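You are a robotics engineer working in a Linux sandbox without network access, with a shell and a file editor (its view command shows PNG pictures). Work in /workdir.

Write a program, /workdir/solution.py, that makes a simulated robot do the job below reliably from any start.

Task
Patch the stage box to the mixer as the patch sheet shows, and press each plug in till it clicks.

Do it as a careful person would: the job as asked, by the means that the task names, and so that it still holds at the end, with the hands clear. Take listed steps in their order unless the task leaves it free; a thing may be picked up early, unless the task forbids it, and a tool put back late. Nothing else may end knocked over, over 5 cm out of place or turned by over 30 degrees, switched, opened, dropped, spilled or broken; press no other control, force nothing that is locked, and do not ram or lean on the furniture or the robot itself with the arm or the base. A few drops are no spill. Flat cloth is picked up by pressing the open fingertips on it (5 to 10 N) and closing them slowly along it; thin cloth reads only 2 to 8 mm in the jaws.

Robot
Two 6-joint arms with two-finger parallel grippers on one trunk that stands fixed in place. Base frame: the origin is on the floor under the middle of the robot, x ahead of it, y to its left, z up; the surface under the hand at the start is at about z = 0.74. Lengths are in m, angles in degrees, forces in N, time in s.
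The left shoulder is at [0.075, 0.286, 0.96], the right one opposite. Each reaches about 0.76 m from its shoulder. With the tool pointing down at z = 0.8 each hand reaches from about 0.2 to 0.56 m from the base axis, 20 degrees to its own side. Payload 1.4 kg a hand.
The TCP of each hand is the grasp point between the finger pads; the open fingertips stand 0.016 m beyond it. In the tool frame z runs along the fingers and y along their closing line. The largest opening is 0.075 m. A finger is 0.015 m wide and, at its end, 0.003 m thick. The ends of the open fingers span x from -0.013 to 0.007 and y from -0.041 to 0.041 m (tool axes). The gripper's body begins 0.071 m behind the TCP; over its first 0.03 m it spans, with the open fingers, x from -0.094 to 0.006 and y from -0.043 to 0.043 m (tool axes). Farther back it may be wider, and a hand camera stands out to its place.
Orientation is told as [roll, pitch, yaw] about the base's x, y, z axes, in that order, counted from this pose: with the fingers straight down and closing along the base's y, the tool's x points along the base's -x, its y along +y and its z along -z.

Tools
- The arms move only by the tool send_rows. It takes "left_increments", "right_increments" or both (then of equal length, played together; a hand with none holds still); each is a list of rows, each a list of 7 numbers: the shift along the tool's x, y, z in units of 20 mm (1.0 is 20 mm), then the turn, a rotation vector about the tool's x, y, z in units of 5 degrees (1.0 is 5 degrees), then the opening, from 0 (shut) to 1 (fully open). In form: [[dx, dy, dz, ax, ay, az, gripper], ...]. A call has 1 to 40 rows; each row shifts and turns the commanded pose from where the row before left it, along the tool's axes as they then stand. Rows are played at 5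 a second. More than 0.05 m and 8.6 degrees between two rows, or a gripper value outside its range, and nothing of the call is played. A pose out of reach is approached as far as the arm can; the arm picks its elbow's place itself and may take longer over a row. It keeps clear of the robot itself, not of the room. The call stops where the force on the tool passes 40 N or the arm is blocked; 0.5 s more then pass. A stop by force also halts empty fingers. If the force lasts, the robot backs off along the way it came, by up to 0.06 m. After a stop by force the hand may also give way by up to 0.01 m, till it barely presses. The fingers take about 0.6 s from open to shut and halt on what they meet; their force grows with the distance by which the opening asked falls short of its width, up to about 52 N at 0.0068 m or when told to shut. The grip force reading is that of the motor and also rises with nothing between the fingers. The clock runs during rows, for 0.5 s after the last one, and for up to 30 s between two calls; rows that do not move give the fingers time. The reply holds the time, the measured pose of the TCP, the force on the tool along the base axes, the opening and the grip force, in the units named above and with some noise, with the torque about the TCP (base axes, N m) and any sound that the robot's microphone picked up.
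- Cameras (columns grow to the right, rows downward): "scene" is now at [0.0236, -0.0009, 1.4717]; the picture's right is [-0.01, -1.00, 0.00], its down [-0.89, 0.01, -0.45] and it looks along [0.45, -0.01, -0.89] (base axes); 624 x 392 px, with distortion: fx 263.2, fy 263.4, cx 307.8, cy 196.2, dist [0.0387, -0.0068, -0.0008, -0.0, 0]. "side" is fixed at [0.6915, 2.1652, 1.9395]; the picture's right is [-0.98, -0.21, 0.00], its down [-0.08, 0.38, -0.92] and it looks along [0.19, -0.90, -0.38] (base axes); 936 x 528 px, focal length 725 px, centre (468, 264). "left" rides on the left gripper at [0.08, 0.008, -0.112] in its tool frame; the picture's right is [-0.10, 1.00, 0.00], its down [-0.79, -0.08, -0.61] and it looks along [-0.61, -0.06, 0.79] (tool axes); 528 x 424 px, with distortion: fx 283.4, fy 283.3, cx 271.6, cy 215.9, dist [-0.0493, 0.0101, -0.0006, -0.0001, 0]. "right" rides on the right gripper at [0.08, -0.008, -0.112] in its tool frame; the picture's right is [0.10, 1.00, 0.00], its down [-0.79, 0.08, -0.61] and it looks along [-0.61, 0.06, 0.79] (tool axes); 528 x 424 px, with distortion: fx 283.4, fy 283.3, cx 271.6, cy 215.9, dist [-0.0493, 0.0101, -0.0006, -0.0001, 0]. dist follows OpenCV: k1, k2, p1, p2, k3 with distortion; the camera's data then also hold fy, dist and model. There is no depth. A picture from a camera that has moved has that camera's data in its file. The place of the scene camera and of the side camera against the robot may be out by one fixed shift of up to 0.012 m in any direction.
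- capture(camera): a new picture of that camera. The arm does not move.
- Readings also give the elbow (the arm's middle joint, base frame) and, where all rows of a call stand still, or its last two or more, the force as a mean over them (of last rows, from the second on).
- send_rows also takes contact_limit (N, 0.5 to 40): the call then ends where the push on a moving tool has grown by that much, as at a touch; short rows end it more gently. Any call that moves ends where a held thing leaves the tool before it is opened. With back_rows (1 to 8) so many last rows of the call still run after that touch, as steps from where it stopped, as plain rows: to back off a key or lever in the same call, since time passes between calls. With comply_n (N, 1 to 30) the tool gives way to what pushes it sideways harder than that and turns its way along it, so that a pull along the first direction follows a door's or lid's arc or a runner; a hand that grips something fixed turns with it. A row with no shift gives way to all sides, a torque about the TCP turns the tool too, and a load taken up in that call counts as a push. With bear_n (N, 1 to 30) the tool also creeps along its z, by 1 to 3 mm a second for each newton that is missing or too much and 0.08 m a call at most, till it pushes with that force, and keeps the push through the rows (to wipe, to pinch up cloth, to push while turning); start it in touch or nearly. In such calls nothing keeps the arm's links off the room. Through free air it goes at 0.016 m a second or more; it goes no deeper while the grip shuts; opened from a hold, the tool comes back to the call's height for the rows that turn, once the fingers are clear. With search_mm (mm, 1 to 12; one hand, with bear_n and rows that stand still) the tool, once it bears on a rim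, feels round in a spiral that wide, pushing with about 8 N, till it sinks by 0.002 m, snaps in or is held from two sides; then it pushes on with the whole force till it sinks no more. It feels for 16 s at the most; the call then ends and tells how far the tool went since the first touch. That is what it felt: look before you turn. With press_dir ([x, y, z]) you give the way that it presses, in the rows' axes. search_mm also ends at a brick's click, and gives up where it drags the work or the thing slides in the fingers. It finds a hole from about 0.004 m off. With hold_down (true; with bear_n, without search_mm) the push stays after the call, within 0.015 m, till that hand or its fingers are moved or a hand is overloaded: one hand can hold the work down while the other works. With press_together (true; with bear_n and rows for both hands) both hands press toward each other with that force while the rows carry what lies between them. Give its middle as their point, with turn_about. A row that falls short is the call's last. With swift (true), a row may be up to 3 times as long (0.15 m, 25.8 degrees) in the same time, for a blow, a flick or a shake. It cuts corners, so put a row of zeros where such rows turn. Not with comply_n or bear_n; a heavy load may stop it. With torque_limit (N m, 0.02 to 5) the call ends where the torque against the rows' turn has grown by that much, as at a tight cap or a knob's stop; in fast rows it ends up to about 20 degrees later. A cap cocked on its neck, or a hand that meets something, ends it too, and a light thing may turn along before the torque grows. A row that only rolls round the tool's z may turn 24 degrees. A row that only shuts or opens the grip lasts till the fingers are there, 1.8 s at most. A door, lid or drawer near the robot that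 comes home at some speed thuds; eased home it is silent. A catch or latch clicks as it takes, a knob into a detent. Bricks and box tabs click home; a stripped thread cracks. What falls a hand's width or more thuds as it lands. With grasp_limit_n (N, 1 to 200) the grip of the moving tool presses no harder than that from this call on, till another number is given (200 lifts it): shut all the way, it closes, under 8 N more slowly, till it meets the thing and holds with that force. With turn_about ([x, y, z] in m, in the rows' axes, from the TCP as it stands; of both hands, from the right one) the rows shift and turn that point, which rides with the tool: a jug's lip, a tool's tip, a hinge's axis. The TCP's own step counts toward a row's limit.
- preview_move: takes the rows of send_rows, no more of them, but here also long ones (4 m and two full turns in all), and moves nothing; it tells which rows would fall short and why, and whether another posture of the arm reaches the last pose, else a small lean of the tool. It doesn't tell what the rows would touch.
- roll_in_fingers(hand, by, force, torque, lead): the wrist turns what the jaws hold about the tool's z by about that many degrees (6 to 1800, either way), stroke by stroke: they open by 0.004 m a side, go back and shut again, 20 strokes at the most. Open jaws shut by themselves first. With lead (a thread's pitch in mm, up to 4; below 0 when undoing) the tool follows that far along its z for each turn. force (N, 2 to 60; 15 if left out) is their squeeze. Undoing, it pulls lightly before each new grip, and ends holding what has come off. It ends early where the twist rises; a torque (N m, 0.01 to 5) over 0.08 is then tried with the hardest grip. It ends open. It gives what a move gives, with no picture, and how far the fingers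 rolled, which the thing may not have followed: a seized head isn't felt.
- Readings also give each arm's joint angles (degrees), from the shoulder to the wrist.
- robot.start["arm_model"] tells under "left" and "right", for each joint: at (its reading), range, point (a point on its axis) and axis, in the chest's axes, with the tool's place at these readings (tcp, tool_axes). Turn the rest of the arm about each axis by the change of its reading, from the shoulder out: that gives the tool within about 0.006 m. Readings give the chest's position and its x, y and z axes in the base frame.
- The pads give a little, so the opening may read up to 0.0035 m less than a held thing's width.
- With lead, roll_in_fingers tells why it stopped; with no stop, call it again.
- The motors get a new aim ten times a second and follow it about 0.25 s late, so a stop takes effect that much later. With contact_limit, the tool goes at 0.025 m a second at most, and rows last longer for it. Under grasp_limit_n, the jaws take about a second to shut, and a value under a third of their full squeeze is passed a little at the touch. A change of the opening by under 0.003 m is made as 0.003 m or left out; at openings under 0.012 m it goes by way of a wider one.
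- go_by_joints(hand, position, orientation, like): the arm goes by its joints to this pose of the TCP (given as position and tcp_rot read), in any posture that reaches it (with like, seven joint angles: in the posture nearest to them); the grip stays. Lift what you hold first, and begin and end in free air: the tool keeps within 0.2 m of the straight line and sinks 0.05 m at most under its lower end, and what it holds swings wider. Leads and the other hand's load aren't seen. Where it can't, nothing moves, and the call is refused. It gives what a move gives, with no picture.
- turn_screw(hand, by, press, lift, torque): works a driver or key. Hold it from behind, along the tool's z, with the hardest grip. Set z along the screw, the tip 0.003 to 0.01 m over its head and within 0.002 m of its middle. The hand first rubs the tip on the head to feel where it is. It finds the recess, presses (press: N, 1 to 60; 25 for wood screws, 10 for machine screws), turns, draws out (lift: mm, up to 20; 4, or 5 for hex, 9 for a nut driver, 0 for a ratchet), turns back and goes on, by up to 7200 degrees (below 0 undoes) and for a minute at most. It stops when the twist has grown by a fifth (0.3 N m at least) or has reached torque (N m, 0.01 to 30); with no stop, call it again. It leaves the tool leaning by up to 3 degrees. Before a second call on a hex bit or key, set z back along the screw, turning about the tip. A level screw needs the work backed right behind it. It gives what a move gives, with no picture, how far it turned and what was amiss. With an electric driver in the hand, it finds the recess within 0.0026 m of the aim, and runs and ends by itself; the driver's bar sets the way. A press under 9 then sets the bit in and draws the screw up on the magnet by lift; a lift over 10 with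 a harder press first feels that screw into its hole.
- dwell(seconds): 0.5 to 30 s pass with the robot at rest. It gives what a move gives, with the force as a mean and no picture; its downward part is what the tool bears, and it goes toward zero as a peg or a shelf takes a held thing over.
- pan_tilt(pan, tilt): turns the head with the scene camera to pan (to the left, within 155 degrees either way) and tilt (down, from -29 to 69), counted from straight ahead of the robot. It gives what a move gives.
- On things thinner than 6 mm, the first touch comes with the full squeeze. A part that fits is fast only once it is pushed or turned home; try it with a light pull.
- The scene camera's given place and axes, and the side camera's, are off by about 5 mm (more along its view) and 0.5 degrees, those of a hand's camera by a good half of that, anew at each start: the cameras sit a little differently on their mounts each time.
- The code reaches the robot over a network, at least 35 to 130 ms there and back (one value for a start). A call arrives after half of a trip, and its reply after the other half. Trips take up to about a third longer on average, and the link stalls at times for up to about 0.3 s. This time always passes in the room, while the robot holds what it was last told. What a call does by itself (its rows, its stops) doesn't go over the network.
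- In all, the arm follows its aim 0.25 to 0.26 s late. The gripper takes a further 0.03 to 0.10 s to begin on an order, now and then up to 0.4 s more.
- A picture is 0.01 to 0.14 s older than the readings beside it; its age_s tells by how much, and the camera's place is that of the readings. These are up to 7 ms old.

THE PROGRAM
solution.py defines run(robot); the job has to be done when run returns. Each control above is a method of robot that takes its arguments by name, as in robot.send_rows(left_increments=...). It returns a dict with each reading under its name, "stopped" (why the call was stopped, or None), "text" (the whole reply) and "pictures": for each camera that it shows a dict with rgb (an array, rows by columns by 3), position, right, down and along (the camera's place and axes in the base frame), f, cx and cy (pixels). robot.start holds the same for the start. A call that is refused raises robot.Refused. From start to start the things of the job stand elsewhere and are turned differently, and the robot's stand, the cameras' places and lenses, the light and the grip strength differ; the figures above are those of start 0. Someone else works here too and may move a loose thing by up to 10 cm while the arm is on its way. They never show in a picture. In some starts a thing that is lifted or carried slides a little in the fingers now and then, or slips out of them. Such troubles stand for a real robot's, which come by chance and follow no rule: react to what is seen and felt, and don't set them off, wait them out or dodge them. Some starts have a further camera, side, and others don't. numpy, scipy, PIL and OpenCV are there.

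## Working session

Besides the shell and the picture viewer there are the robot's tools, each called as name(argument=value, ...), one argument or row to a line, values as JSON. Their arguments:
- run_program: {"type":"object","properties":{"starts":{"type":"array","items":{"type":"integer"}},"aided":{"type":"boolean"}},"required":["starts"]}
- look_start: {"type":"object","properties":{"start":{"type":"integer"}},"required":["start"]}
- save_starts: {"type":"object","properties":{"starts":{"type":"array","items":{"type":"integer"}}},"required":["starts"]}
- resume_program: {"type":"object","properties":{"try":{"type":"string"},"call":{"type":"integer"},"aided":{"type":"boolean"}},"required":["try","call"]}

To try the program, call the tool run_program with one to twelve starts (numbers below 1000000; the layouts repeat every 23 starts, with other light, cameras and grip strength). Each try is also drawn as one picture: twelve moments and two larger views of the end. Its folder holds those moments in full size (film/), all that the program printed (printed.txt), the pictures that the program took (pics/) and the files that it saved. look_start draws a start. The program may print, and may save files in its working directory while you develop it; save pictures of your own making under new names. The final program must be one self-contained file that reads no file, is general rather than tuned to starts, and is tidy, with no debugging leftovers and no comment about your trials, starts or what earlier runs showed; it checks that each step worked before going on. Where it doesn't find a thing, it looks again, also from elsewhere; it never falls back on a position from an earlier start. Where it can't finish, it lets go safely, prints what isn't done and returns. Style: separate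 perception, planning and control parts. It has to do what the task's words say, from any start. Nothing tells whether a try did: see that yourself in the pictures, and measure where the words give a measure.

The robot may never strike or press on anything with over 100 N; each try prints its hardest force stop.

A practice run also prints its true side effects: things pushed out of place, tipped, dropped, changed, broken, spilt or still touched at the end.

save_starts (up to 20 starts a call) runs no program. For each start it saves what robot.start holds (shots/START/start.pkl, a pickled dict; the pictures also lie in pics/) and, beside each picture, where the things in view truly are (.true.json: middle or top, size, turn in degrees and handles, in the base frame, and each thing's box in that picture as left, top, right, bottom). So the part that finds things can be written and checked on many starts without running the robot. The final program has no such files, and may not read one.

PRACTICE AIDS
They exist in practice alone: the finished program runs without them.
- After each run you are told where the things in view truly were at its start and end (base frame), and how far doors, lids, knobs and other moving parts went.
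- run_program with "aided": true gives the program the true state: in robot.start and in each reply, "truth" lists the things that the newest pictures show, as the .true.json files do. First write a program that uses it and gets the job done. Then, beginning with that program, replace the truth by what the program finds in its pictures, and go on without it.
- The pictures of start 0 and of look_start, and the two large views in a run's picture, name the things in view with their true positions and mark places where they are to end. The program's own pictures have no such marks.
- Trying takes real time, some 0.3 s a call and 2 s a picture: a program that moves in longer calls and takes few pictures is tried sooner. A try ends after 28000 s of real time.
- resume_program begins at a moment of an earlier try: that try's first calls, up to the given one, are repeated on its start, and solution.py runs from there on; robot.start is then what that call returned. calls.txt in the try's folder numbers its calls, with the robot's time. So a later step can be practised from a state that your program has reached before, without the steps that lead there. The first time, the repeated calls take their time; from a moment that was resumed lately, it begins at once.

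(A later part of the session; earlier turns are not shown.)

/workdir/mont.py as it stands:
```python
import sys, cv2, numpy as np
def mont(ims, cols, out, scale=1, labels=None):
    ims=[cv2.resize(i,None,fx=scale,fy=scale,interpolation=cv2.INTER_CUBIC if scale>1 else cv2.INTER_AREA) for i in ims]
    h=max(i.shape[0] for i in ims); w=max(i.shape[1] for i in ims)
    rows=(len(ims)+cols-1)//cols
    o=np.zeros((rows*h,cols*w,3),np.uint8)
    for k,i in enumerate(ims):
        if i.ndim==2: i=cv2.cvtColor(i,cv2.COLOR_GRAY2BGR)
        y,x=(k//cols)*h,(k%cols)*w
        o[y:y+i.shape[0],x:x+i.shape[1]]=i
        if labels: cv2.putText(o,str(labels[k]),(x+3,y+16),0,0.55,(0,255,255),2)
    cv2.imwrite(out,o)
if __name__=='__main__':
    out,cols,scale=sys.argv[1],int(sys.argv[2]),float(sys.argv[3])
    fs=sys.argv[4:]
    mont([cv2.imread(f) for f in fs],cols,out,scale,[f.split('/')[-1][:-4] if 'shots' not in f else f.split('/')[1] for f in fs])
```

```bash
cd /workdir && cat src/65_grasps.py
```

```text
# ======================================================================================================================
# Planning: grasps, hand-overs and insertions
# ======================================================================================================================
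# A grasp is the tool's pose in the plug's frame. A plug goes in from a grasp of its rear with the camera facing the
# stripe. Two hands fit on one plug only if one has its rear and the other its front, so they take turns at the ends.

FRONT, REAR = 7 * MM, 35 * MM
PICK_SHAPES = [(FRONT, (90, 102, 114, 125, 135), (38, 29, 24)), (REAR, (60, 72, 85, 100), (38, 29, 24))]
CRAMPED_PICK_SHAPES = [(-1 * MM, (75, 90, 105), (29, 24)), (21 * MM, (75, 95), (29, 24)), (42 * MM, (70, 90), (29, 24)),
                       (TAIL + 8 * MM, (70, 90, 110), (26, 15)), (TAIL + 20 * MM, (70, 90, 110), (30, 20))]
MOVING_ASIDE, UPRIGHT = 6, np.cos(12 * DEG)
TAKING_OPENING, LEAVING_OPENING, BACK_OFF = 44 * MM, 32 * MM, 50 * MM


def grasp_pose(along, lean, bearing, depth=10 * MM):
    """The fingers cross the plug's axis `along` it and reach `depth` past it. They lean from the way the nose points
    by `lean` (below 0: with the camera toward the cord) and come from `bearing` round the axis, counted from the stripe."""
    rotation = turn((bearing + np.pi * (lean < 0)) * Z) @ turn((np.pi - lean) * Y)
    crossing = np.array([1.5 * MM, 0, FINGERTIP - (depth - 5.5 * MM * abs(np.cos(lean))) / abs(np.sin(lean))])
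    return frame(rotation, along * Z - rotation @ crossing)


def holds_rear(grasp):
    return apply(grasp, 8 * MM * Z)[2] > (FRONT + REAR) / 2


def holds_cord(grasp):
    return apply(grasp, 8 * MM * Z)[2] > TAIL


REAR_GRASPS = np.array([grasp_pose(REAR, lean * DEG, bearing * DEG) for lean in (32, 45)
                        for bearing in (0, 15, -15, 30, -30, 45, -45, 75, -75, 110, -110, 145, -145, 180)])
FRONT_GRASPS = np.array([grasp_pose(FRONT, lean * DEG, bearing * DEG) for lean in (-100, -120, -140)
                         for bearing in range(0, 360, 30)])


def meeting_poses(count=14000):
    """Poses of a plug in the air between the hands."""
    random = np.random.default_rng(0)
    return frame(Rotation.random(count, random).as_matrix(), random.uniform((0.3, -0.26, 0.92), (0.48, 0.26, 1.05), (count, 3)))


def posture_cost(hand, tools):
    """How awkward tool poses are: near a joint limit, near the trunk or low; infinite out of reach."""
    margin = solve_joints(hand, tools)[1]
    camera, wrist = apply(tools, CAMERA_MOUNT[hand][:3, 3]), apply(tools, -TCP_FROM_WRIST)
    lowest = np.minimum(camera[..., 2], wrist[..., 2] - 0.04)
    cost = (0.5 * ramp(margin, 35 * DEG, 8 * DEG) + ramp(np.minimum(camera[..., 0], wrist[..., 0]), 0.2, 0.15)
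            + 0.5 * ramp(lowest, 0.93, 0.85))
    return np.where(margin > 8 * DEG, cost, np.inf)


def grasps_gap(giver, held, grasps):
    """The least distance between the two grippers while each of the grasps takes over from the one held."""
    taker, gaps = OTHER[giver], []
    for back, away, openings in ((0, 0, (HELD_OPENING, TAKING_OPENING)), (0.025, 0, (HELD_OPENING, TAKING_OPENING)),
                                 (0, 0, (LEAVING_OPENING, HELD_OPENING)), (0, 0.025, (LEAVING_OPENING, HELD_OPENING))):
        relative = shift(z=away) @ inverse(held) @ grasps @ shift(z=-back)
        for hand, pose, opening, others in ((giver, relative, *openings), (taker, inverse(relative), *openings[::-1])):
            gaps.append(gripper_gap(hand, opening, apply(pose, gripper_points(OTHER[hand], round(others / MM)))).min(1))
    return np.min(gaps, 0)


class GraspPlanner:
    """Finds the cheapest way, through hand-overs, from a grasp of a plug to its socket."""

    MEETINGS = meeting_poses()
    known_costs, known_gaps = {}, {}

    def __init__(self, room, socket, leash, setbacks):
        """`leash` is the point to which the plug's cord leads. After setbacks the choices get a random part, so that
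        what has failed is not simply tried again."""
        self.room, self.socket, self.leash = room, socket, leash
        self.random, self.doubt = np.random.default_rng(setbacks), min(0.5 * setbacks, 2.5)
        self.place_costs = self.place_cost(self.MEETINGS)
        self.values = {}

    def whim(self):
        return self.random.uniform(0, self.doubt)

    def place_cost(self, poses):
        to_leash = self.leash - apply(poses, TAIL * Z)
        lead = np.linalg.norm(to_leash, axis=-1) + 0.03 * (1 - (unit(to_leash) * poses[..., :3, 2]).sum(-1))
        return (ramp(lead, 0.29, CORD_LENGTH - 0.06) + ramp(lead, CORD_LENGTH - 0.05, CORD_LENGTH - 0.035)
                + 0.3 * (1 - poses[..., 0, 2]) + 0.15 * separation(poses, self.socket)[1])

    def insertion_cost(self, hand, grasp):
        """Infinite where the plug cannot be put in, and seen going in, from this grasp."""
        camera = apply(grasp, CAMERA_MOUNT[hand][:3, 3])
        bearing = np.arctan2(-camera[1], -camera[0])
        if abs(bearing) > 58 * DEG or not 0.035 < camera[2] < 0.135 or not holds_rear(grasp):
            return np.inf
        joints, margins = solve_joints(hand, np.array([shift(z=-3 * MM), shift(z=0.045)]) @ self.socket @ grasp)
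        if margins.min() < 4 * DEG:
            return np.inf
        gap = self.room.gap(Posture(hand, joints, LEAVING_OPENING)).min()
        if gap < 2 * MM:
            return np.inf
        to_cords = self.room.gap_to_cords(apply(self.socket, np.outer((1, 0.8, 0.6), camera)))
        return (ramp(margins.min(), 25 * DEG, 4 * DEG) + ramp(gap, 12 * MM, 2 * MM) + 0.6 * ramp(abs(bearing), 0, 50 * DEG)
                + 1.5 * ramp(to_cords[0], 0.07, 0.025) + ramp(to_cords.min(), 0.04, 0.01))

    def meeting_costs(self, hand, grasp, remember):
        key = hand, grasp.tobytes()
        costs = self.known_costs.get(key)
        if costs is None:
            costs = posture_cost(hand, self.MEETINGS @ grasp).astype(np.float32)
        if remember:
            self.known_costs[key] = costs
        return costs

    def hand_overs(self, giver, held, depth, remember=False):
        """The grasps that can take over from the one held, each with the cost from here to the socket, best first."""
        taker, grasps = OTHER[giver], FRONT_GRASPS if holds_rear(held) else REAR_GRASPS
        onward = np.array([self.value(taker, grasp, depth - 1, True) for grasp in grasps])
        if not np.isfinite(onward).any():
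            return []
        key = giver, held.tobytes()
        gaps = self.known_gaps[key] if key in self.known_gaps else grasps_gap(giver, held, grasps)
        if remember:
            self.known_gaps[key] = gaps
        giving = self.meeting_costs(giver, held, remember) + self.place_costs
        options = [(1 + rest + ramp(gap, 10 * MM, 3 * MM) + (giving + self.meeting_costs(taker, grasp, True)).min(), grasp)
                   for grasp, gap, rest in zip(grasps, gaps, onward) if gap > 3 * MM and rest < np.inf]
        return sorted((option for option in options if option[0] < np.inf), key=lambda option: option[0])

    def value(self, hand, grasp, depth=3, remember=False):
        """The cost from a grasp to the socket, with at most so many hand-overs."""
        key = hand, grasp.tobytes(), depth
        if key not in self.values:
            cost = self.insertion_cost(hand, grasp) if depth < 2 else self.value(hand, grasp, depth - 2, remember)
            if depth > 0 and cost > 2.5 + 1.5 * (depth > 1) and holds_rear(grasp) == (depth % 2 == 0):
                cost = min([cost] + [option[0] for option in self.hand_overs(hand, grasp, depth, remember)[:1]])
            self.values[key] = cost
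        return self.values[key]

    def cost_to_go(self, hand, grasp):
        return self.value(hand, grasp, 2 if holds_rear(grasp) else 3)

    def meeting(self, giver, held, grasp, near=None):
        """The best pose of the plug for a hand-over (rather near the given one), and its cost."""
        taker = OTHER[giver]

        def costs_of(poses):
            costs = posture_cost(giver, poses @ held) + posture_cost(taker, poses @ grasp) + self.place_cost(poses)
            costs += 0.3 * (posture_cost(giver, poses @ held @ shift(z=-BACK_OFF)) + posture_cost(taker, poses @ grasp @ shift(z=-BACK_OFF)))
            if near is not None:
                distance, angle = separation(near, poses)
                costs += 3 * distance + 0.3 * angle
            return costs

        def checked(poses, count):
            costs = costs_of(poses)
            order = [k for k in np.argsort(costs)[:count] if costs[k] < np.inf]
            poses, costs = poses[order], costs[order]
            for back in (0, BACK_OFF) if order else ():
                giving, taking = (Posture(hand, solve_joints(hand, poses @ tool @ shift(z=-back))[0], TAKING_OPENING)
                                  for hand, tool in ((giver, held), (taker, grasp)))
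                links = np.linalg.norm(giving.balls[:, :, None] - taking.balls[:, None], axis=-1).min((1, 2)) - 0.085
                gap = np.min([links, self.room.gap(giving), self.room.gap(taking), giving.gap_to_points(taking.balls, taking.radii),
                              taking.gap_to_points(giving.balls, giving.radii)], 0)
                costs = costs + np.where(gap > 0.012, 0.5 * ramp(gap, 0.04, 0.012), np.inf)
                costs += 3 * (self.room.depth_in_cords(giving) + self.room.depth_in_cords(taking))
            order = np.argsort(costs)
            return poses[order], costs[order]

        poses, costs = checked(self.MEETINGS if near is None else np.concatenate([near[None], self.MEETINGS]), 60)
        for size in (1.0, 0.6, 0.3):
            if len(poses):
                seeds = np.repeat(poses[:6], 150, 0)
                steps = self.random.normal(0, size, (len(seeds), 6)) * ([0.025] * 3 + [0.2] * 3)
                steps[::150] = 0
                poses, costs = checked(seeds @ step_pose(steps), 50)
        return (poses[0], costs[0]) if len(poses) else (None, np.inf)

    def next_hand_over(self, giver, held, near=None):
        """The other hand's grasp and the plug's pose for the next hand-over."""
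        best, least = None, np.inf
        options = self.hand_overs(giver, held, 2 if holds_rear(held) else 3)
        giving = self.meeting_costs(giver, held, False) + self.place_costs
        for number, (cost, grasp) in enumerate(options[:12]):
            if number >= 4 and best is not None:
                break
            pose, meeting_cost = self.meeting(giver, held, grasp, near)
            cost += self.whim() + meeting_cost - (giving + self.meeting_costs(OTHER[giver], grasp, True)).min()
            if cost < least:
                best, least = (grasp, pose), cost
        if best is None:
            raise Trouble("no way to pass the plug to the other hand")
        return best

    def picks(self, pose, neighbours, failed):
        """Ways to pick up a plug at a pose, as (cost, hand, grasp, opening), best first. `neighbours` are points in
        other plugs that lie about, and `failed` are grasps that did not work. Where the plug lies cramped it may be
        taken anywhere, even by its cord, to be moved aside first."""
        if pose[2, 2] > UPRIGHT:
            return sorted(((self.insertion_cost(hand, grasp) + self.whim(), hand, grasp, LEAVING_OPENING) for hand in HANDS
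                           for grasp in REAR_GRASPS if self.insertion_cost(hand, grasp) < np.inf), key=lambda option: option[0])
        ranked = []
        for shapes in (PICK_SHAPES, CRAMPED_PICK_SHAPES):
            if ranked and ranked[0][0] < 5.5:
                break
            options = sorted((option for shape in shapes for option in self.picks_of_shape(pose, neighbours, *shape)),
                             key=lambda option: option[0])
            for cost, hand, grasp, opening in options:
                if cost < (ranked[0][0] - 1 if ranked else np.inf):
                    cost += sum(2.5 * np.exp(-(np.linalg.norm(grasp[:3, 3] - other[:3, 3]) / 0.01) ** 2) for other in failed)
                    cost += MOVING_ASIDE + 1 if holds_cord(grasp) else min(self.cost_to_go(hand, grasp), MOVING_ASIDE)
                    ranked = sorted(ranked + [(cost, hand, grasp, opening)], key=lambda option: option[0])
        return ranked

    def picks_of_shape(self, pose, neighbours, along, leans, openings):
        up, lying, crossing = np.arctan2(-pose[2, 1], -pose[2, 0]), abs(pose[2, 2]) < 0.3, apply(pose, along * Z)
        room_below = crossing[2] - self.room.ground(crossing) - 1.0 * MM
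        leans, tilts = (a.ravel() * DEG for a in np.meshgrid(np.outer(leans, (1, -1)), (0, 13, -13, 25, -25) if lying
                                                              else (0, 30, -30, 60, -60, 90, -90)))
        grasps = np.array([grasp_pose(along, lean, up + tilt, np.clip(room_below - 0.012 * abs(np.sin(tilt)), 5 * MM, 0.01))
                           for lean, tilt in zip(leans, tilts)])
        tools = np.stack([pose @ grasps, pose @ grasps @ shift(z=-0.022), pose @ grasps @ shift(z=-BACK_OFF),
                          shift(z=0.06) @ pose @ grasps])
        for hand in HANDS:
            joints, margins = solve_joints(hand, tools)
            usable = np.flatnonzero(margins.min(0) > 4 * DEG)
            if len(usable):
                crowding = np.array([self.crowding(Posture(hand, joints[:3, usable].reshape(-1, 6), opening * MM), neighbours)
                                     .reshape(3, -1).max(0) + 0.4 * rank ** 2 for rank, opening in enumerate(openings)])
                costs = (crowding.min(0) + ramp(margins[:, usable].min(0), 15 * DEG, 4 * DEG)
                         + np.abs(tilts[usable]) * (3 if lying else 0.5) + 1.5 * ramp(np.abs(leans[usable]), 110 * DEG, 160 * DEG))
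                for k, cost, rank in zip(usable, costs, crowding.argmin(0)):
                    yield cost + self.whim(), hand, grasps[k], openings[rank] * MM

    def crowding(self, posture, neighbours):
        """The cost of how near an arm, down at the table, comes to other things."""
        gap = np.minimum(self.room.gap(posture), self.room.height(posture, tips=False))
        to_plugs = posture.gap_to_points(neighbours, PLUG_RADIUS) if len(neighbours) else 1
        return np.where(gap > -1 * MM, ramp(gap, 0.01, 1 * MM) + np.minimum(1.5 * ramp(to_plugs, 5 * MM, 1 * MM), 14), np.inf)

    def way_aside(self, pose, neighbours):
        """A level shift that takes a plug to a nearby open place on the table."""
        ways = (np.arange(0.04, 0.3, 0.02)[:, None, None] * ring(np.arange(24) * 15 * DEG)).reshape(-1, 3)
        spines = apply(pose, PLUG_SPINE) * (1, 1, 0) + (self.room.calibration.table() + PLUG_RADIUS) * Z + ways[:, None]
        costs = (4 * np.linalg.norm(ways, axis=1) + 3 * ramp(self.room.gap_to_panels(spines).min(1), 0.07, 0.03)
                 + ramp(np.linalg.norm(spines[:, -1] - self.leash, axis=1), 0.3, CORD_LENGTH - 0.07)
                 + 5 * ramp(np.abs(apply(inverse(self.room.calibration.panel("mixer")), spines)[..., 0] + 0.04).max(1), 0.09, 0.13))
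        if len(neighbours):
            costs += 2 * ramp(np.linalg.norm(spines[:, :, None] - neighbours, axis=-1).min((1, 2)), 0.06, 0.03)
        return ways[costs.argmin()]

    def resting_place(self, hand, held, now, neighbours):
        """A pose beside the mixer at which the plug can be let go, lying or with its nose on the table."""
        count, table = 3000, self.room.calibration.table()
        slopes = self.random.uniform(0, 50 * DEG, count)
        spots = self.random.uniform((-0.1, 0.21, 0), (0.05, 0.33, 0), (count, 3))
        spots[::2, 1] *= -1
        spots = apply(self.room.calibration.panel("mixer"), spots)
        spots[:, 2] = table + 3 * MM + PLUG_RADIUS * np.cos(slopes) + 0.045 * np.sin(slopes)
        poses = (lying_poses(spots, self.random.uniform(-np.pi, np.pi, count), slopes)
                 @ frame(turn(-np.arctan2(held[1, 2], held[0, 2]) * Z)))
        joints, margins = solve_joints(hand, np.stack([poses @ held, poses @ held @ shift(z=-BACK_OFF)]))
        distance, angle = separation(now, poses)
        costs = self.place_cost(poses) + ramp(margins.min(0), 20 * DEG, 5 * DEG) + slopes + 3 * distance + 0.2 * angle
        if len(neighbours):
            costs += ramp(np.linalg.norm(spots[:, None] - neighbours, axis=-1).min(1), 0.07, 0.04)
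        for k in np.argsort(costs)[:300]:
            if margins[:, k].min() > 4 * DEG and self.crowding(Posture(hand, joints[:, k], LEAVING_OPENING), neighbours).max() < 1:
                return poses[k]
        raise Trouble("no place to put the plug down")
```

```bash
cd /workdir && cat src/35_plugs.py; cat dev/hooks.py
```

```text
# ======================================================================================================================
# Perception: the plugs
# ======================================================================================================================
# A plug's frame lies on its axis where the nose meets the body: z toward the cord, the white stripe toward -x.

KINDS = ("female", "male")
PANEL_OF = {"female": "stage box", "male": "mixer"}
NOSE_LENGTH, NOSE_RADIUS = {"female": 11 * MM, "male": 13.9 * MM}, {"female": 8.9 * MM, "male": 7.9 * MM}
HOME_DEPTH = {"female": 9.9 * MM, "male": 11.8 * MM}
PLUG_RADIUS, BAND_RADIUS, BOOT_RADII = 9.9 * MM, 10.15 * MM, (9.6 * MM, 4.4 * MM)
BAND, TAIL = (22.85 * MM, 40.65 * MM), 57.2 * MM
STRIPE, STRIPE_HALF_WIDTH, STRIPE_RADIUS = (3.2 * MM, 37.8 * MM), 1.7 * MM, 10.05 * MM
AT_BAND = shift(z=np.mean(BAND))
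SILVER = 0.4


def plug_edges(picture, pose, colour, kind, with_stripe, with_nose=True):
    """The edges of a plug that the picture should show."""
    eye = apply(inverse(pose), picture.pose[:3, 3])
    bearing, distance = np.arctan2(eye[1], eye[0]), max(np.hypot(*eye[:2]), 0.02)
    edges, mix, silver = Edges(), COLOUR_MIXES[colour], kind == "male"
    tip = -NOSE_LENGTH[kind]

    def outline(ends, radii, count, sign, **more):
        taper = (radii[0] - radii[1]) / (ends[1] - ends[0])
        cosine = (radii[0] - taper * (eye[2] - ends[0])) / distance
        for out in ring(bearing + np.arccos(cosine) * np.array([-1, 1])) if abs(cosine) < 0.6 else ():
            if not (with_stripe and out[0] < -0.85 and radii[1] >= PLUG_RADIUS):
                a, b = (radius * out + z * Z for radius, z in zip(radii, ends))
                edges.add(a + np.linspace(0.15, 0.85, count)[:, None] * (b - a), unit(b - a), sign * out, **more)

    def arc(z, radius, angles, way, **more):
        edges.add(radius * ring(angles) + z * Z, np.cross(Z, ring(angles)), way * Z, **more)

    plain = dict(either=True, weight=0.3 if silver else 0.6)
    outline((tip, 0), [NOSE_RADIUS[kind]] * 2, 4, 1, **plain)
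    outline((0, BAND[0]), [PLUG_RADIUS] * 2, 8, 1, **plain)
    outline(BAND, [BAND_RADIUS] * 2, 7, -1, mix=mix)
    outline((BAND[1], TAIL), BOOT_RADII, 4, 1, weight=0.6)
    near = bearing + np.linspace(-1.1, 1.1, 11)
    bare = near[np.cos(near) > -0.85] if with_stripe else near
    arc(BAND[0], BAND_RADIUS, bare, 1, mix=mix)
    arc(BAND[1], BAND_RADIUS - 0.7 * MM, bare, -1, mix=mix)
    arc(tip, NOSE_RADIUS[kind] - 0.5 * MM, near + np.pi * (eye[2] < tip), -1, **plain)
    if silver and eye[2] < tip - 0.5 * distance:
        arc(tip, NOSE_RADIUS[kind] - 0.5 * MM, near, -1, **plain)
    if abs(eye[2] - TAIL) < 0.35 * distance:
        arc(TAIL, BOOT_RADII[1], bearing + np.array([-0.25, 0, 0.25]), 1, mix=mix, weight=0.6)
    frontal = np.clip(-2.5 * np.cos(bearing) - 0.5, 0, 1)
    for z, way in zip(STRIPE, (1, -1)) if with_stripe and frontal else ():
        edges.add(z * Z - STRIPE_RADIUS * X, Y, way * Z, mix=np.eye(3)[np.argmin(mix)], weight=4 * frontal)
        edges.add(np.linspace(STRIPE[0] + 2 * MM, STRIPE[1] - 2 * MM, 15)[:, None] * Z - STRIPE_RADIUS * X
                  + way * STRIPE_HALF_WIDTH * Y, Z, -way * Y, weight=frontal)
    table = edges.table()
    return table[picture.shows(apply(pose, table[:, :3])) & (with_nose | (table[:, 2] > 0))]


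class Likeness:
    """How much a picture looks like a plug of some colour at each of many poses. It is sampled on a grid that is laid
    round the plug's near side, so the plug's roll does not matter."""

    ALONG = np.array([-9, -4, 6, 11, 16, 20, 25.5, 28.5, 31.5, 34.5, 37, 44.5, 48.5, 52.5, 61, 66]) * MM
    ACROSS = np.r_[-13, np.arange(-9, 9.1, 1.2), 13] * MM
    NOSE, BODY, BAND, BOOT, CORD = slice(0, 2), slice(2, 6), slice(6, 11), slice(11, 14), slice(14, 16)

    def __init__(self, picture, poses, colour, unhidden=False):
        axis, origin = poses[:, :3, 2], poses[:, :3, 3]
        sight = picture.pose[:3, 3] - origin
        side = unit(np.cross(axis, sight))
        near = np.cross(side, axis)
        radius = np.interp(self.ALONG, (-2 * MM, 0, BAND[1], TAIL, 0.06), (8 * MM, 0.01, 0.01, 4 * MM, 2 * MM))
        bulge = np.sqrt(np.maximum(radius[:, None] ** 2 - self.ACROSS ** 2, 0))
        grid = np.stack(np.broadcast_arrays(self.ALONG[:, None], self.ACROSS, bulge), -1)
        points = origin[:, None] + grid.reshape(-1, 3) @ np.stack([axis, side, near], 1)
        self.shown = np.ones(bulge.shape, bool) if unhidden else picture.shows(points[0]).reshape(bulge.shape)
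        values = picture.sample(picture.project(points), picture.shade(colour)).reshape((-1,) + bulge.shape + (3,))
        coloured, bright, pale = np.moveaxis(values, -1, 0)
        inner, core, outer = np.abs(self.ACROSS) < 8 * MM, np.abs(self.ACROSS) < 3.5 * MM, np.abs(self.ACROSS) > 0.012

        level = np.maximum(self._mean(bright, self.BAND, inner, 0.5), 0.12)
        ridge = (pale[:, :, 3:-3] - 0.5 * (pale[:, :, 1:-5] + pale[:, :, 5:-1])) / level[:, None, None]
        weights = self.shown[:, 3:-3] * np.array([0] * 2 + [1] * 4 + [1.5] * 5 + [0] * 5)[:, None]
        stripe = ((np.minimum(ridge, 0.6) * weights).sum(1) / np.maximum(weights.sum(0), 5)).max(1)

        front = np.where((self.shown & inner)[:6], bright[:, :6], np.nan).reshape(len(poses), -1)
        shown = np.isfinite(front[0]).sum()
        self.front = np.sort(front)[:, int(0.4 * shown)] / np.sqrt(level) * (1 if shown >= 20 else np.nan)
        self.band = self._mean(coloured, self.BAND, inner)
        self.score = (np.minimum(self.band, 0.5) * 2 + self.band - self._mean(coloured, self.BAND, outer)
                      - 2 * self._mean(coloured, self.BODY, inner) - 2 * self._mean(coloured, self.BOOT, core)
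                      + np.clip(1.4 - 2 * self._mean(bright, self.BOOT, core, 0.4 * level) / level, -1, 0.7)
                      + 0.7 * np.minimum(self._mean(coloured, self.CORD, core, 0.3) * 2, 1) + 1.5 * stripe)

    def _mean(self, values, rows, columns, otherwise=0.0):
        shown = self.shown[rows] & columns
        return values[:, rows][:, shown].mean(1) if shown.sum() >= 3 else np.zeros(len(values)) + otherwise


def refine_likeness(picture, colour, prior, stiffness, rounds=4, count=300):
    """Searches round a pose, as far as its information matrix allows, for the best likeness to a plug."""
    random = np.random.default_rng(0)
    root = np.linalg.cholesky(np.linalg.inv(stiffness))
    centre, shape = np.zeros(6), 1.3 * np.eye(6)
    for _ in range(rounds):
        draws = np.vstack([centre, centre + random.normal(size=(count, 6)) @ shape.T])
        steps = draws @ root.T
        pivoted = np.c_[steps[:, :3] + np.cross(steps[:, 3:], AT_BAND[:3, 3]), steps[:, 3:] * (1, 1, 0)]
        poses = prior @ AT_BAND @ step_pose(pivoted) @ inverse(AT_BAND)
        score = Likeness(picture, poses, colour).score - 0.02 * (draws ** 2).sum(1)
        best = np.argsort(-score)[:count // 15]
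        centre, shape = draws[best[0]], np.linalg.cholesky(0.7 * np.cov(draws[best].T) + 0.05 * shape @ shape.T)
    return poses[best]


def find_stripe(picture, pose, colour):
    """Goes round the near side of a plug's band for a gap in its colour; a glint, unlike the stripe, leaves the colour
    in the light. Returns the pose rolled to have its stripe there, and how clear the gap is, from 0 to 1."""
    eye = apply(inverse(pose), picture.pose[:3, 3])
    angles = np.arctan2(eye[1], eye[0]) + np.arange(-72, 73, 3) * DEG
    points = apply(pose, (BAND_RADIUS * ring(angles) + np.linspace(25, 36, 6)[:, None, None] * MM * Z).reshape(-1, 3))
    shown = picture.shows(points, 0.5 * MM).reshape(6, -1, 1)
    light = (picture.sample(picture.project(points)).reshape(6, -1, 3) * shown).sum(0) / np.maximum(shown.sum(0), 1)
    mix, shown = np.array(COLOUR_MIXES[colour]), shown.sum((0, 2)) >= 2
    amount, apart = light @ mix / mix.clip(0).sum(), (angles - angles[:, None]) / DEG
    gap, *flanks = (shown & (np.abs(apart - middle) < width) for middle, width in ((0, 10), (-27, 8), (27, 8)))
    clearness = 1.0 * (gap.sum(1) >= 6)
    for values in (amount, amount / (light.max(1) + 0.004)):
        inside, *beside = (part @ values / np.maximum(part.sum(1), 1) for part in [gap] + flanks)
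        beside = np.sort(np.where([flank.sum(1) >= 3 for flank in flanks], beside, np.max(beside, 0)), 0)
        clearness = np.minimum(clearness, 1 - np.clip(inside / np.maximum(beside.mean(0), 1e-4), 0, 1))
    clearness *= (beside[1] > 0.25) * np.clip(beside[0] / np.maximum(beside[1], 0.01) + 0.6, 0, 1)
    best = np.convolve(clearness, np.ones(3), "same").argmax()
    return pose @ frame(turn((angles[best] - np.pi) * Z)), clearness[best]


class PlugFit(Fit):
    """A plug's fit, with whether its stripe shows, its likeness score, and how bright its front is."""

    def __init__(self, fit, likeness, with_stripe):
        self.__dict__.update(fit.__dict__, with_stripe=with_stripe)
        self.score, self.band, self.front = likeness.score[0], likeness.band[0], likeness.front[0]

    def kind(self):
        return None if np.isnan(self.front) else KINDS[int(self.front > SILVER)]

    def good(self):
        """Whether the fit bears out a plug that was expected there."""
        return self.count > 15 and (self.share > 0.62 and self.score > 2.0 or self.share > 0.75 and self.band > 0.3
                                    or self.share > 0.83 and self.count > 35)

    def convincing(self):
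        """Whether the fit shows a plug where none was expected."""
        return self.share > 0.72 and self.count > 36 and self.score > 2.8


def fit_plug(picture, colour, kind, prior, stiffness, with_nose=True, least_score=-np.inf):
    """Fits a plug near a pose with the given information matrix. Its kind may be None, for not known."""
    starts = refine_likeness(picture, colour, prior, stiffness)
    likeness = Likeness(picture, starts[:1], colour)
    if likeness.score[0] < least_score:
        return PlugFit(Fit(prior, np.zeros((6, 6)), 0.0, 0.0), likeness, False)
    kind = kind or KINDS[int(likeness.front[0] > SILVER)]

    def attempt(pose, with_stripe, reaches):
        roll = step_between(prior, pose)[5]
        anchor = prior @ frame(turn(roll * Z)) if roll ** 2 * stiffness[5, 5] > 4 else prior
        fit = fit_pose(picture, lambda at: plug_edges(picture, at, colour, kind, with_stripe, with_nose), pose,
                       stiffness, reaches, anchor)
        step = step_between(anchor, fit.pose)
        return fit.merit - 0.3 * step @ stiffness @ step, fit, with_stripe

    def attempts(poses, reaches):
        for pose in poses:
            rolled, clearness = find_stripe(picture, pose, colour)
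            striped = [attempt(rolled, True, reaches)] if clearness > 0.4 else []
            yield from striped
            if clearness < 0.75 or striped[0][1].share < 0.8:
                yield attempt(unrolled(pose, prior), False, reaches)

    def best(options):
        return max(options, key=lambda option: option[0])

    chosen = best(attempts([starts[0], starts[4], prior], (6, 4, 3, 2, 2)))
    if chosen[1].share < 0.9:
        sight = unit(apply(chosen[1].pose, AT_BAND[:3, 3]) - picture.pose[:3, 3])
        chosen = best([chosen, *attempts(frame(position=np.outer((-10, -5, 5, 10), sight * MM)) @ chosen[1].pose, (4, 3, 2, 2))])
    _, fit, with_stripe = chosen
    rolled, clearness = find_stripe(picture, fit.pose, colour)
    if clearness < 0.3 if with_stripe else clearness > 0.55:
        _, fit, with_stripe = attempt(unrolled(fit.pose, prior) if with_stripe else rolled, not with_stripe, (3, 2, 2))
    return PlugFit(fit, Likeness(picture, fit.pose[None], colour), with_stripe)


def unrolled(pose, like):
    """A plug's pose, rolled about its axis to be as near as may be to another."""
    turned = pose[:3, :3].T @ like[:3, :3]
    return pose @ frame(turn(np.arctan2(turned[1, 0] - turned[0, 1], turned[0, 0] + turned[1, 1]) * Z))


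def lying_poses(point, headings, slopes=0.0):
    """Poses of a plug with its band at a point and its stripe upward; the cord leaves toward each heading."""
    return frame(turn_about(Z, headings) @ turn_about(Y, np.pi / 2 - np.asarray(slopes)), point) @ inverse(AT_BAND)


def band_spots(picture, colour, height, count=40):
    """Pixels at which a patch of the colour is about as large as a plug's band would be at that height."""
    mask = picture.shade(colour)[..., 0]
    rows, columns = np.mgrid[0:picture.height:8, 0:picture.width:8]
    points = picture.on_level(np.c_[columns.ravel(), rows.ravel()], height)
    sizes = picture.focal[0] * 2 * PLUG_RADIUS / ((points - picture.pose[:3, 3]) @ picture.pose[:3, 2])
    sizes = cv2.resize(sizes.reshape(rows.shape).astype(np.float32), mask.shape[::-1])
    merit = np.zeros_like(mask)
    for size in 13 * 1.4 ** np.arange(5):
        patch = cv2.GaussianBlur(mask, (0, 0), 0.3 * size) - cv2.GaussianBlur(mask, (0, 0), 0.9 * size)
        merit = np.where(np.abs(np.log(np.maximum(sizes, 1) / size)) < 0.18, patch, merit)
    spots = []
    while len(spots) < count:
        _, value, _, spot = cv2.minMaxLoc(merit)
        if value < 0.11:
            break
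        cv2.circle(merit, spot, round(0.8 * float(sizes[spot[::-1]])), 0, -1)
        spots.append(spot)
    return spots


def guess_pose(picture, colour, spot, height, slopes):
    """The best likeness to a plug whose band shows at a pixel and is at about that height, and its pose."""
    headings, slopes, offsets = (a.ravel() for a in np.meshgrid(np.arange(0, 360, 15) * DEG, slopes, (-4 * MM, 0, 4 * MM)))
    poses = lying_poses(picture.on_level([spot], height + 6 * MM)[0], headings, slopes)
    side = unit(np.cross(poses[:, :3, 2], -picture.rays([spot])[0]))
    poses[:, :3, 3] += offsets[:, None] * side - 7 * MM * np.cross(side, poses[:, :3, 2])
    scores = Likeness(picture, poses, colour, unhidden=True).score
    return scores.max(), poses[scores.argmax()]


def find_plugs(picture, colour, table, worth_trying=lambda spot: True):
    """The fits of all plugs of a colour that lie, lean or hang in a picture."""
    guesses = [(guess_pose(picture, colour, spot, table + PLUG_RADIUS, [0]),
                guess_pose(picture, colour, spot, table + 0.05, np.array([-30, 0, 40]) * DEG))
               for spot in band_spots(picture, colour, table + 0.025) if worth_trying(spot)]
    found = []
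    for (flat_score, flat), (score, raised) in sorted(guesses, key=lambda guess: -max(guess[0][0], guess[1][0]))[:12]:
        band = apply(flat, AT_BAND[:3, 3])
        if max(flat_score, score) < 1.7 or any(np.linalg.norm(band - apply(fit.pose, AT_BAND[:3, 3])) < 0.012 for fit in found):
            continue
        lying = springs((2.5 * MM, 4 * MM, 4 * MM), (10 * DEG, 4 * DEG, 1.0), AT_BAND)
        fit = fit_plug(picture, colour, None, flat, lying, least_score=2.7)
        if fit.share < 0.85 or not fit.convincing():
            sight = frame(raised[:3, :3].T @ facing(unit(band - picture.pose[:3, 3])), AT_BAND[:3, 3])
            other = fit_plug(picture, colour, None, raised, springs((5 * MM, 5 * MM, 0.025), 22 * DEG, sight), least_score=2.9)
            if other.convincing() and (other.merit > fit.merit + 12 or not fit.convincing()):
                fit = other
        if fit.convincing() and all(np.linalg.norm(fit.pose[:3, 3] - known.pose[:3, 3]) > 0.015 for known in found):
            found.append(fit)
    return found


import pickle, time, traceback
np.set_printoptions(precision=1,suppress=True,linewidth=220)
DEV={'n':0,'call':0,'fits':[],'truth':{},'pics':{},'depth':0}
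SC=np.r_[[1000]*3,[1/DEG]*3]
def desc(g):
    z=g[:3,2];b=np.arccos(-z[2])/DEG*(1 if g[2,0]<0 else -1);c=apply(g,CAMERA_MOUNT['left'][:3,3]*[1,0,1])
    return '%s%.0f b%.0f f%.0f'%('R' if holds_rear(g) else 'N',apply(g,8*MM*Z)[2]*1000,b,np.arctan2(z[1],z[0])/DEG)
LOG=[]
def say(*a):
    if not LOG: LOG.append(open('log.txt','w'))
    LOG[0].write(' '*DEV['depth']+' '.join(str(x) for x in a)+'\n');LOG[0].flush()
import builtins
def print(*a):
    say('!!',*a);builtins.print(*a)
class Spy:
    def __init__(s,r): s.r=r;s.start=r.start;s.Refused=r.Refused
    def capture(s,camera):
        r=s.r.capture(camera=camera);DEV['n']+=1;DEV['call']+=1
        for t in r.get('truth',[]): DEV['truth'][t['name']]=t
        return r
    def send_rows(s,**k):
        if DEV.get('preview') and len(list(k.values())[0])>4:
            t=s.r.preview_move(**{a:b for a,b in k.items() if 'incr' in a})['text'];DEV['call']+=1
            if 'short' in t or DEV['preview']==1: say('PREVIEW',t[:600]);DEV['preview']=2
        r=s.r.send_rows(**k);DEV['call']+=1
        h='left' if 'left_increments' in k else 'right'
        extra=[l for l in r['text'].split('\n') if l.strip() and not l.startswith(('left','right','chest','head','clock'))]
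        F=np.array(r[h+'_contact_force'])
        if extra or r['stopped'] or len(k)>1 or np.linalg.norm(F)>18: say('#%d'%DEV['call'],h,{a:b for a,b in k.items() if 'incr' not in a and a!='press_dir'},'t%.0f'%r['clock'],'F',F,'w',r[h+'_gripper_width'],'STOP' if r['stopped'] else '',r['stopped'] or '',extra)
        return r
    def __getattr__(s,n): return getattr(s.r,n)
def wrap(cls,name,after=None,before=None):
    f=getattr(cls,name)
    def g(self,*a,**k):
        if before: say('>',name,before(self,*a,**k));DEV['depth']+=1
        try: r=f(self,*a,**k)
        finally:
            if before: DEV['depth']-=1
        if after:
            t=after(self,r,*a,**k)
            if t: say(name,t)
        return r
    setattr(cls,name,g)
def _pic(self,p,hand):
    p.n=DEV['n'];DEV['pics'][p.n]=dict(pose=p.pose,grippers=p.grippers,hand=hand,call=DEV['call'],read=p.read,focal=p.focal,centre=p.centre,distortion=p.distortion)
wrap(Arms,'picture',_pic)
_fp=fit_plug
def fit_plug(picture,colour,kind,prior,stiff,*a,**k):
    f=_fp(picture,colour,kind,prior,stiff,*a,**k)
    if kind:
        DEV['fits'].append(('plug',picture.n,picture.pose,colour,kind,f.pose,f.with_stripe,prior,stiff))
        say('pic%d %s fit'%(picture.n,picture.hand),colour,kind,'share %.2f n%.0f sc%.1f fr%.2f st%d'%(f.share,f.count,f.score,f.front,f.with_stripe),step_between(prior,f.pose)*SC,'' if f.good() else 'BAD')
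    return f
_fps=find_plugs
def find_plugs(picture,colour,*a):
    r=_fps(picture,colour,*a)
    for f in r:
        DEV['fits'].append(('plug',picture.n,picture.pose,colour,f.kind() or 'female',f.pose,f.with_stripe,None,None));say(' found',colour,f.kind(),'fr%.2f s%.2f n%.0f sc%.1f st%d'%(f.front,f.share,f.count,f.score,f.with_stripe),f.pose[:3,3]*1000,f.pose[:3,2])
    return r
def _scan(self,r,p,*a):
    o=[]
    for pl in r:
        t=DEV['truth'].get(str(pl));o.append('%s%s%s%s'%(pl.colour[0],pl.kind[0],(pl.middle()*1000).round().astype(int),'' if not t else 'e%.0f'%(1000*np.linalg.norm(pl.middle()-t['centre']))))
    return 'pic%d '%p.n+' '.join(o)
wrap(Job,'scan',_scan)
_fpa=fit_panel
def fit_panel(picture,name,pose,a,b):
    f=_fpa(picture,name,pose,a,b)
    if b<=2*DEG:
        DEV['fits'].append(('panel',picture.n,picture.pose,name,f.pose));say('pic%d'%picture.n,name,'share %.2f n%.0f/%.0f'%(f.share,f.count,f.expected),step_between(pose,f.pose)*SC)
    return f
for _n in ('pick','insert','hand_over','locate','put_down','pull_aside','recover','try_socket'): wrap(Job,_n,before=lambda s,p,*a,**k:'%s call%d t%.0f cpu%.0f'%(p,DEV['call'],s.arms.reading['clock'],time.process_time()))
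wrap(Job,'study_grasp',lambda s,r,p,*a,**k:'%s %s w%.1f'%(s.hand,desc(s.held),s.arms.opening(s.hand)*1000))
wrap(Job,'sight_socket',lambda s,r,p,*a,**k:'tip %s tilt %s F %s'%(r[1]*1000,step_between(r[0],p.pose)[3:]/DEG,s.arms.force(s.hand)))
wrap(GraspPlanner,'picks',lambda s,r,*a:['%.1f %s %s o%.0f'%(c,h,desc(g),o*1000) for c,h,g,o in r[:2]] or 'none')
wrap(GraspPlanner,'next_hand_over',lambda s,r,g,held,*a:'%s at %s gap %.0f'%(desc(r[0]),(r[1][:3,3]*1000).round(),grasps_gap(g,held,r[0][None])[0]*1000))
wrap(Arms,'settle',lambda s,r,h,goal,*a,**k:'%s'%(step_between(goal,s.tool(h))*SC))
wrap(Arms,'follow',lambda s,r,h,path,*a,**k:'' if r else 'FAILED %s miss %s goal %s q %s now %s'%(h,step_between(forward(h,path[-1]),s.tool(h))*SC,forward(h,path[-1])[:3,3]*1000,s.calibration.read_joints(h,path[-1])/DEG,s._read_joints(h)/DEG))
def dump(job=None):
    pickle.dump({'fits':DEV['fits'],'pics':DEV['pics'],'panels':job and {n:job.calibration.panel(n) for n in job.calibration.place_of},'cal':job and job.calibration.__dict__|{'mount_fits':{}},'plugs':job and {str(p):p.pose for p in job.plugs}},open('log.pkl','wb'))

for _n in ('find_panel_again','survey','calibrate','read_sheet','inspect','withdraw'): wrap(Job,_n,before=lambda s,*a,**k:'%s call%d t%.0f cpu%.0f'%(a,DEV['call'],s.arms.reading['clock'],time.process_time()))
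wrap(Calibration,'add_sight',lambda s,r,hand,read,cam,name,fit,moved:'pic%d %s %s s%.2f %s %s'%(DEV['n'],hand,name,fit.share,fit.pose[:3,3]*1000,'NEW PLACE' if moved else ''))
wrap(Job,'look_into_sockets',lambda s,r,*a:{str(p):round(h*1000,1) for p,h in r.items()} or 'nothing')
wrap(Job,'read_sheet',lambda s,r:[(str(p),p.index) for p in s.plugs])
wrap(Job,'__init__',lambda s,r,*a:DEV.update(job=s))
_run=run
def run(robot):
    try: _run(Spy(robot))
    except Exception: print(traceback.format_exc())
    job=DEV['job']
    print('SEATED',len(job.room.seated),'pics',DEV['n'],'calls',DEV['call'],'cpu%.0f'%time.process_time(),[(str(p),p.setbacks) for p in job.plugs if p.setbacks])
    dump(job)
```

```bash
cd /workdir && ls runs/019_start3 runs/019_start3/film | head -60; cat show.py; cat lg.sh; cat dev/ed.py; cat t43.py
```

```text
runs/019_start3:
calls.txt
film
film.png
log.pkl
log.txt
pics
printed.txt
solution.py

runs/019_start3/film:
00_0s.png
01_90s.png
02_148s.png
03_297s.png
04_581s.png
05_886s.png
06_1099s.png
07_1514s.png
08_2074s.png
09_2691s.png
10_2984s.png
11_3337s.png
"""python3 show.py RUN pics... [-s scale] [-c cols] [-z (crop round the fit)] [-r raw]"""
from lib import *
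import pickle,sys,glob,json
from mont import mont
def load(run):
    d=glob.glob(f'runs/{int(run):03d}_start*')[0] if str(run).isdigit() else glob.glob(f'runs/{run}*')[0]
    L=pickle.load(open(d+'/log.pkl','rb'))
    files=sorted((f for f in glob.glob(d+'/pics/*.png') if not f.split('/')[-1].startswith('000')),key=lambda f:int(f.split('/')[-1].split('_')[0]))
    files=[f for f in files if f.endswith(('left.png','right.png'))]
    def pic(n):
        f=files[n-1];j=json.load(open(f[:-4]+'.json'));m=L['pics'][n]
        p=Picture(dict(rgb=cv2.imread(f)[...,::-1],f=m['focal'][0],fy=m['focal'][1],cx=m['centre'][0],cy=m['centre'][1],dist=m['distortion'],right=X,down=Y,along=Z,position=np.zeros(3)))
        p.pose,p.grippers,p.hand,p.read,p.n=m['pose'],m['grippers'],m['hand'],m['read'],n;p.tool=p.grippers[0][1]
        return p
    return L,pic,d
def dots(im,px,sc,col):
    for q in px: cv2.circle(im,tuple(int(round(x)) for x in np.clip((q+.5)*sc-.5,-50,5000)),1,col,-1)
if __name__=='__main__':
    a=sys.argv[2:];opt=lambda k,d:float(a.pop(a.index(k)+1)) if k in a else d
    sc=opt('-s',1.5);cols=int(opt('-c',2));zoom='-z' in a;raw='-r' in a
    ns=[]
    for x in a:
        if x[0]!='-': ns+=list(range(int(x.split(':')[0]),int(x.split(':')[-1])+1))
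    L,pic,d=load(sys.argv[1]);ims=[]
    for n in ns:
        p=pic(n);im=cv2.resize(np.ascontiguousarray(p.rgb[...,::-1]),None,fx=sc,fy=sc,interpolation=cv2.INTER_CUBIC);c=np.array([264,150])
        for f in L['fits']:
            if f[1]!=n: continue
            p.pose=f[2]
            if f[0]=='plug':
                if not raw: dots(im,p.project(apply(f[5],plug_edges(p,f[5],f[3],f[4],f[6])[:,:3])),sc,(255,0,255))
                if f[7] is not None:
                    c=p.project(apply(f[7],20*MM*Z))
                    if not raw: dots(im,p.project(apply(f[7],np.linspace(-.011,.057,8)[:,None]*Z)),sc,(0,255,255))
            elif not raw: dots(im,p.project(apply(f[4],PANEL_EDGES[f[3]][:,:3])),sc,(0,255,0))
        if zoom:
            x,y=(np.clip(c,(110,110),(418,314))*sc).astype(int);r=int(110*sc);im=im[y-r:y+r,x-r:x+r]
        ims.append(im)
    mont(ims,cols,'v/a.png',1,[f'{n} {L["pics"][n]["hand"]}' for n in ns])
#!/bin/bash
# lg.sh RUN_START : overview
f=$(ls -d runs/$1*)/log.txt
grep -nE "^ *> (pick|hand_over|insert|put_down|pull_aside|inspect|find_panel_again|try_socket)|!!|look_into|FAILED|STOP|heard|picks|next_hand|Error|SEATED|BAD" $f | sed -E 's/ +/ /g; s/ plug//; s/cpu[0-9]+//' | cut -c1-${2:-150}

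def sub(path,*pairs):
    s=open(path).read()
    for a,b in pairs:
        assert s.count(a)==1,(path,a,s.count(a))
        s=s.replace(a,b)
    open(path,'w').write(s)
def between(path,a,b,new):
    s=open(path).read();i=s.index(a);j=s.index(b,i) if b else len(s)
    open(path,'w').write(s[:i]+new+s[j:])
from t18 import *
for order in ('bgoyr','bgyor','gbroy','boygr','byogr'):
  print(order)
  for s in (0,1,3,8,14,16,19,7):
    TT,cal,room=scene(s);txt='%2d '%s
    for c in order:
        col=[k for k in SH if k[0]==c][0];ends=[Plug(col,k,SOCKET_NAMES[PANEL_OF[k]][SH[col][i]]) for i,k in enumerate(KINDS)];ends[0].partner,ends[1].partner=ends[::-1]
        P=GraspPlanner(room,ends[0].socket(cal),np.zeros(3),0)
        o=sorted(((P.insertion_cost(h,g),h[0],desc(g)[2:]) for h in HANDS for g in REAR_GRASPS))
        txt+=' | %s %.1f %s %-9s n%d'%(c,*o[0],sum(x[0]<3 for x in o))
        room.seated+=ends
    print(txt)
```

View /workdir/start0/pics/000_scene.png

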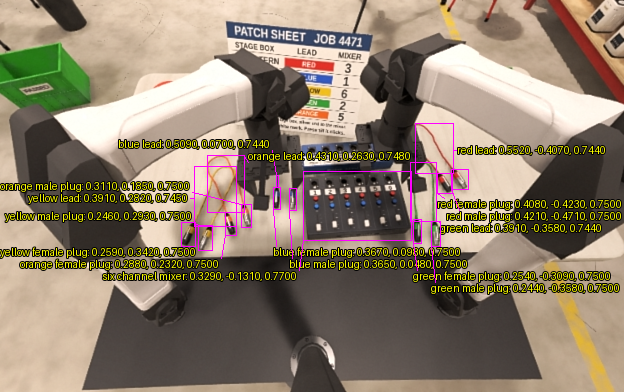

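```bash
cd /workdir && for s in 0 3 8; do tail -1 runs/019_start$s/log.txt | cut -c1-200; done; grep -hE "sight_socket|try_socket|heard" runs/019_start8/log.txt | sed -E 's/ +/ /g; s/sight_socket tip//; s/cpu[0-9]+//' | cut -c1-110 | head -70
```

```text
!! SEATED 9 pics 233 calls 833 cpu144 [('orange male plug', 12), ('green female plug', 1), ('blue male plug', 3)]
!! SEATED 6 pics 610 calls 1781 cpu571 [('orange female plug', 12), ('orange male plug', 1), ('green male plug', 2), ('blue female plug', 16), ('blue male plug', 12), ('red female plug', 12)]
!! SEATED 6 pics 169 calls 615 cpu91 [('orange male plug', 3), ('red male plug', 38)]
 > try_socket green female plug call86 t174 
  [-2.3 1.4 16.4] tilt [0.8 2.3 0.2] F [ 2.1 -0.3 0. ]
  [-0.9 0.5 7.2] tilt [-0.1 0.2 0.3] F [0.5 1.5 0.5]
  [ 0.4 -0.2 3.2] tilt [ 0. -0.5 0. ] F [ 0.3 -0.7 0.2]
  [-0.3 0. -1.2] tilt [ 0. 0. -0.3] F [-2.2 -0.1 2. ]
  [-0.3 0. -2.9] tilt [ 0. 0.3 -0.3] F [-1.4 -0.2 6.6]
 #102 right {} t188 F [ 3.4 0.9 15.9] w 0.0183 ['heard: snap']
  [-0.4 0.1 -8.7] tilt [ 0. 5.4 -1.2] F [0.8 0.5 0.4]
 > try_socket blue female plug call151 t270 
  [-3.5 -0.8 22.8] tilt [-0.3 1. -0.7] F [-1.9 1.9 -0.3]
  [-1. -0.4 6.5] tilt [ 0.3 0.8 -0.1] F [-1.8 2.9 0.6]
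  [-0.2 0.5 1. ] tilt [0.1 1.3 0.8] F [ 0.3 -0.9 0.3]
  [-0.5 -0.1 -1.6] tilt [ 0.1 1.5 -0.1] F [ 0.6 -1.1 3.4]
  [-0.7 -0.1 -2.9] tilt [-0.2 2.1 -0.3] F [ 0.6 -1.3 6.1]
 #170 left {} t286 F [-0.3 0.2 20.4] w 0.0182 ['heard: snap']
  [-0.8 -0. -9.9] tilt [-0. 1. -0.2] F [ 1.9 -2.5 0.6]
 > try_socket orange female plug call202 t338 
  [-3.2 -1.5 18.5] tilt [-2.9 3.3 1.2] F [-1.4 -0.7 -0.1]
  [-0.5 0.6 8.5] tilt [-0.1 0.5 -0.4] F [-1.9 1.4 -1. ]
  [-0.5 0.2 1.9] tilt [-0. -0.1 -0.3] F [ 0. 0.6 -0.5]
  [-0.8 -1.1 -1. ] tilt [-1. 1.7 -1.3] F [-0.8 0.6 1.9]
  [-0.8 -1.2 -2.7] tilt [-1. 1.8 -0.9] F [-0.1 0.7 6.5]
 #223 right {} t356 F [-0.6 0.1 14.8] w 0.0185 ['heard: snap']
  [-0.8 -1.2 -9.4] tilt [-1.1 1.2 -1.5] F [-1.1 -1.2 0.5]
 > try_socket yellow female plug call255 t404 
  [-1.8 0.9 19.8] tilt [-0.8 2.2 0.3] F [-0.7 0. 0.2]
  [0.3 0.8 6.5] tilt [0. 0.2 0.3] F [ 1.2 0.8 -0.7]
  [-0.3 -1. 3.8] tilt [-0.3 0.4 -0.4] F [-0.7 0.6 0.5]
  [-1.1 -0.8 -1.2] tilt [-0.5 1.8 -0.6] F [-0.8 -0.8 2.5]
  [-1.1 -0.8 -3.5] tilt [-0.5 1.7 -0.5] F [-0.2 0.3 6.7]
 #270 right {} t416 F [-0.8 -0.4 9.4] w 0.0181 ['heard: snap']
  [-1.1 -0.8 -8.4] tilt [-0.3 1.3 -0.7] F [-6.8 -2.7 1. ]
 > try_socket red female plug call303 t472 
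  [-3.4 -1.5 19.3] tilt [ 0.1 1.6 -0.8] F [-1.6 1.6 -0.1]
  [0.7 1.2 5.5] tilt [-0.1 0.6 -0.2] F [ 0.4 -1. -0.1]
  [0.1 0.6 1.8] tilt [ 0.1 -0.4 0.1] F [-0.5 -0.9 1.8]
  [-0.8 -0. -1. ] tilt [-0. 1.5 0.4] F [-1.4 1.2 3.9]
  [-1. -0. -2.9] tilt [0.1 1.9 0.7] F [-0.2 0.7 6.2]
 #318 left {} t484 F [ 0.6 -3.5 12. ] w 0.0181 ['heard: snap']
  [-1.3 0. -9.3] tilt [-0. 1.7 0.8] F [-0.3 1.5 2.1]
 > try_socket blue male plug call388 t621 
  [-5.3 -5.1 22.1] tilt [-0.9 -0.1 -2.7] F [ 0.6 -2. 0.2]
  [0.7 0.2 7.1] tilt [-0. -0.1 -0.2] F [-1.3 0. -0.2]
  [-0.2 0.7 0.6] tilt [0.4 0.5 0.1] F [-0.6 0.7 -0.5]
  [-0.9 0.2 -1.7] tilt [ 0.9 0.7 -1.2] F [-0.6 2.1 2.8]
  [-1.2 0.3 -3.9] tilt [ 0.8 0.3 -1.5] F [-2.1 1.8 4.8]
 #405 left {} t634 F [-1.2 0.7 18.8] w 0.0187 ['heard: snap']
  [ -1. 0.3 -10.9] tilt [ 0.8 0.8 -1.5] F [-0.8 2.4 1.7]
 > try_socket orange male plug call478 t760 
  [ 1. 6.7 24.8] tilt [1.6 2.9 0.1] F [ 1.9 -0.6 0.2]
 > try_socket orange male plug call483 t764 
 > try_socket red male plug call533 t845 
  [ 1.7 2.7 17.2] tilt [ 0.4 -1. -1.5] F [ 1. -1.2 0.6]
  [0.8 0.2 9.2] tilt [ 0.1 -0.1 0.1] F [-2.3 6. 0.7]
  [ 2.4 -3.8 4.8] tilt [-0.3 0.5 -0.3] F [0. 0.9 1.7]
  [ 3.2 -0.2 5.2] tilt [-0. -1. 0.4] F [-0.6 0.6 3. ]
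  [ 1.5 -5.2 4.2] tilt [-1.1 0.1 -0.8] F [-0.5 0.1 3.8]
 > try_socket red male plug call567 t879 
  [-6.3 3.8 10.3] tilt [ 1. -0.1 -1.4] F [ 1.3 -2.7 0.6]
  [-0.4 0.8 6.7] tilt [-0. -0.1 -0.1] F [ 0.2 -0.6 0.6]
  [3.1 2. 3.3] tilt [0.3 0.1 0.2] F [-0.8 -1.7 1.4]
  [0.9 3.4 0.8] tilt [0.8 0.7 0.5] F [ 0.2 1.4 -0.4]
  [-0.1 0. -0.5] tilt [-0.6 -1.5 -1.4] F [-3.7 7.5 -0.1]
  [ 0.2 -0.2 -1.8] tilt [ 0.1 -0.3 -0.6] F [ 0.6 -0.1 2.2]
  [-0.2 0. -6.2] tilt [-0.5 -0.4 -0.2] F [ 0.7 -1.4 5.9]
```

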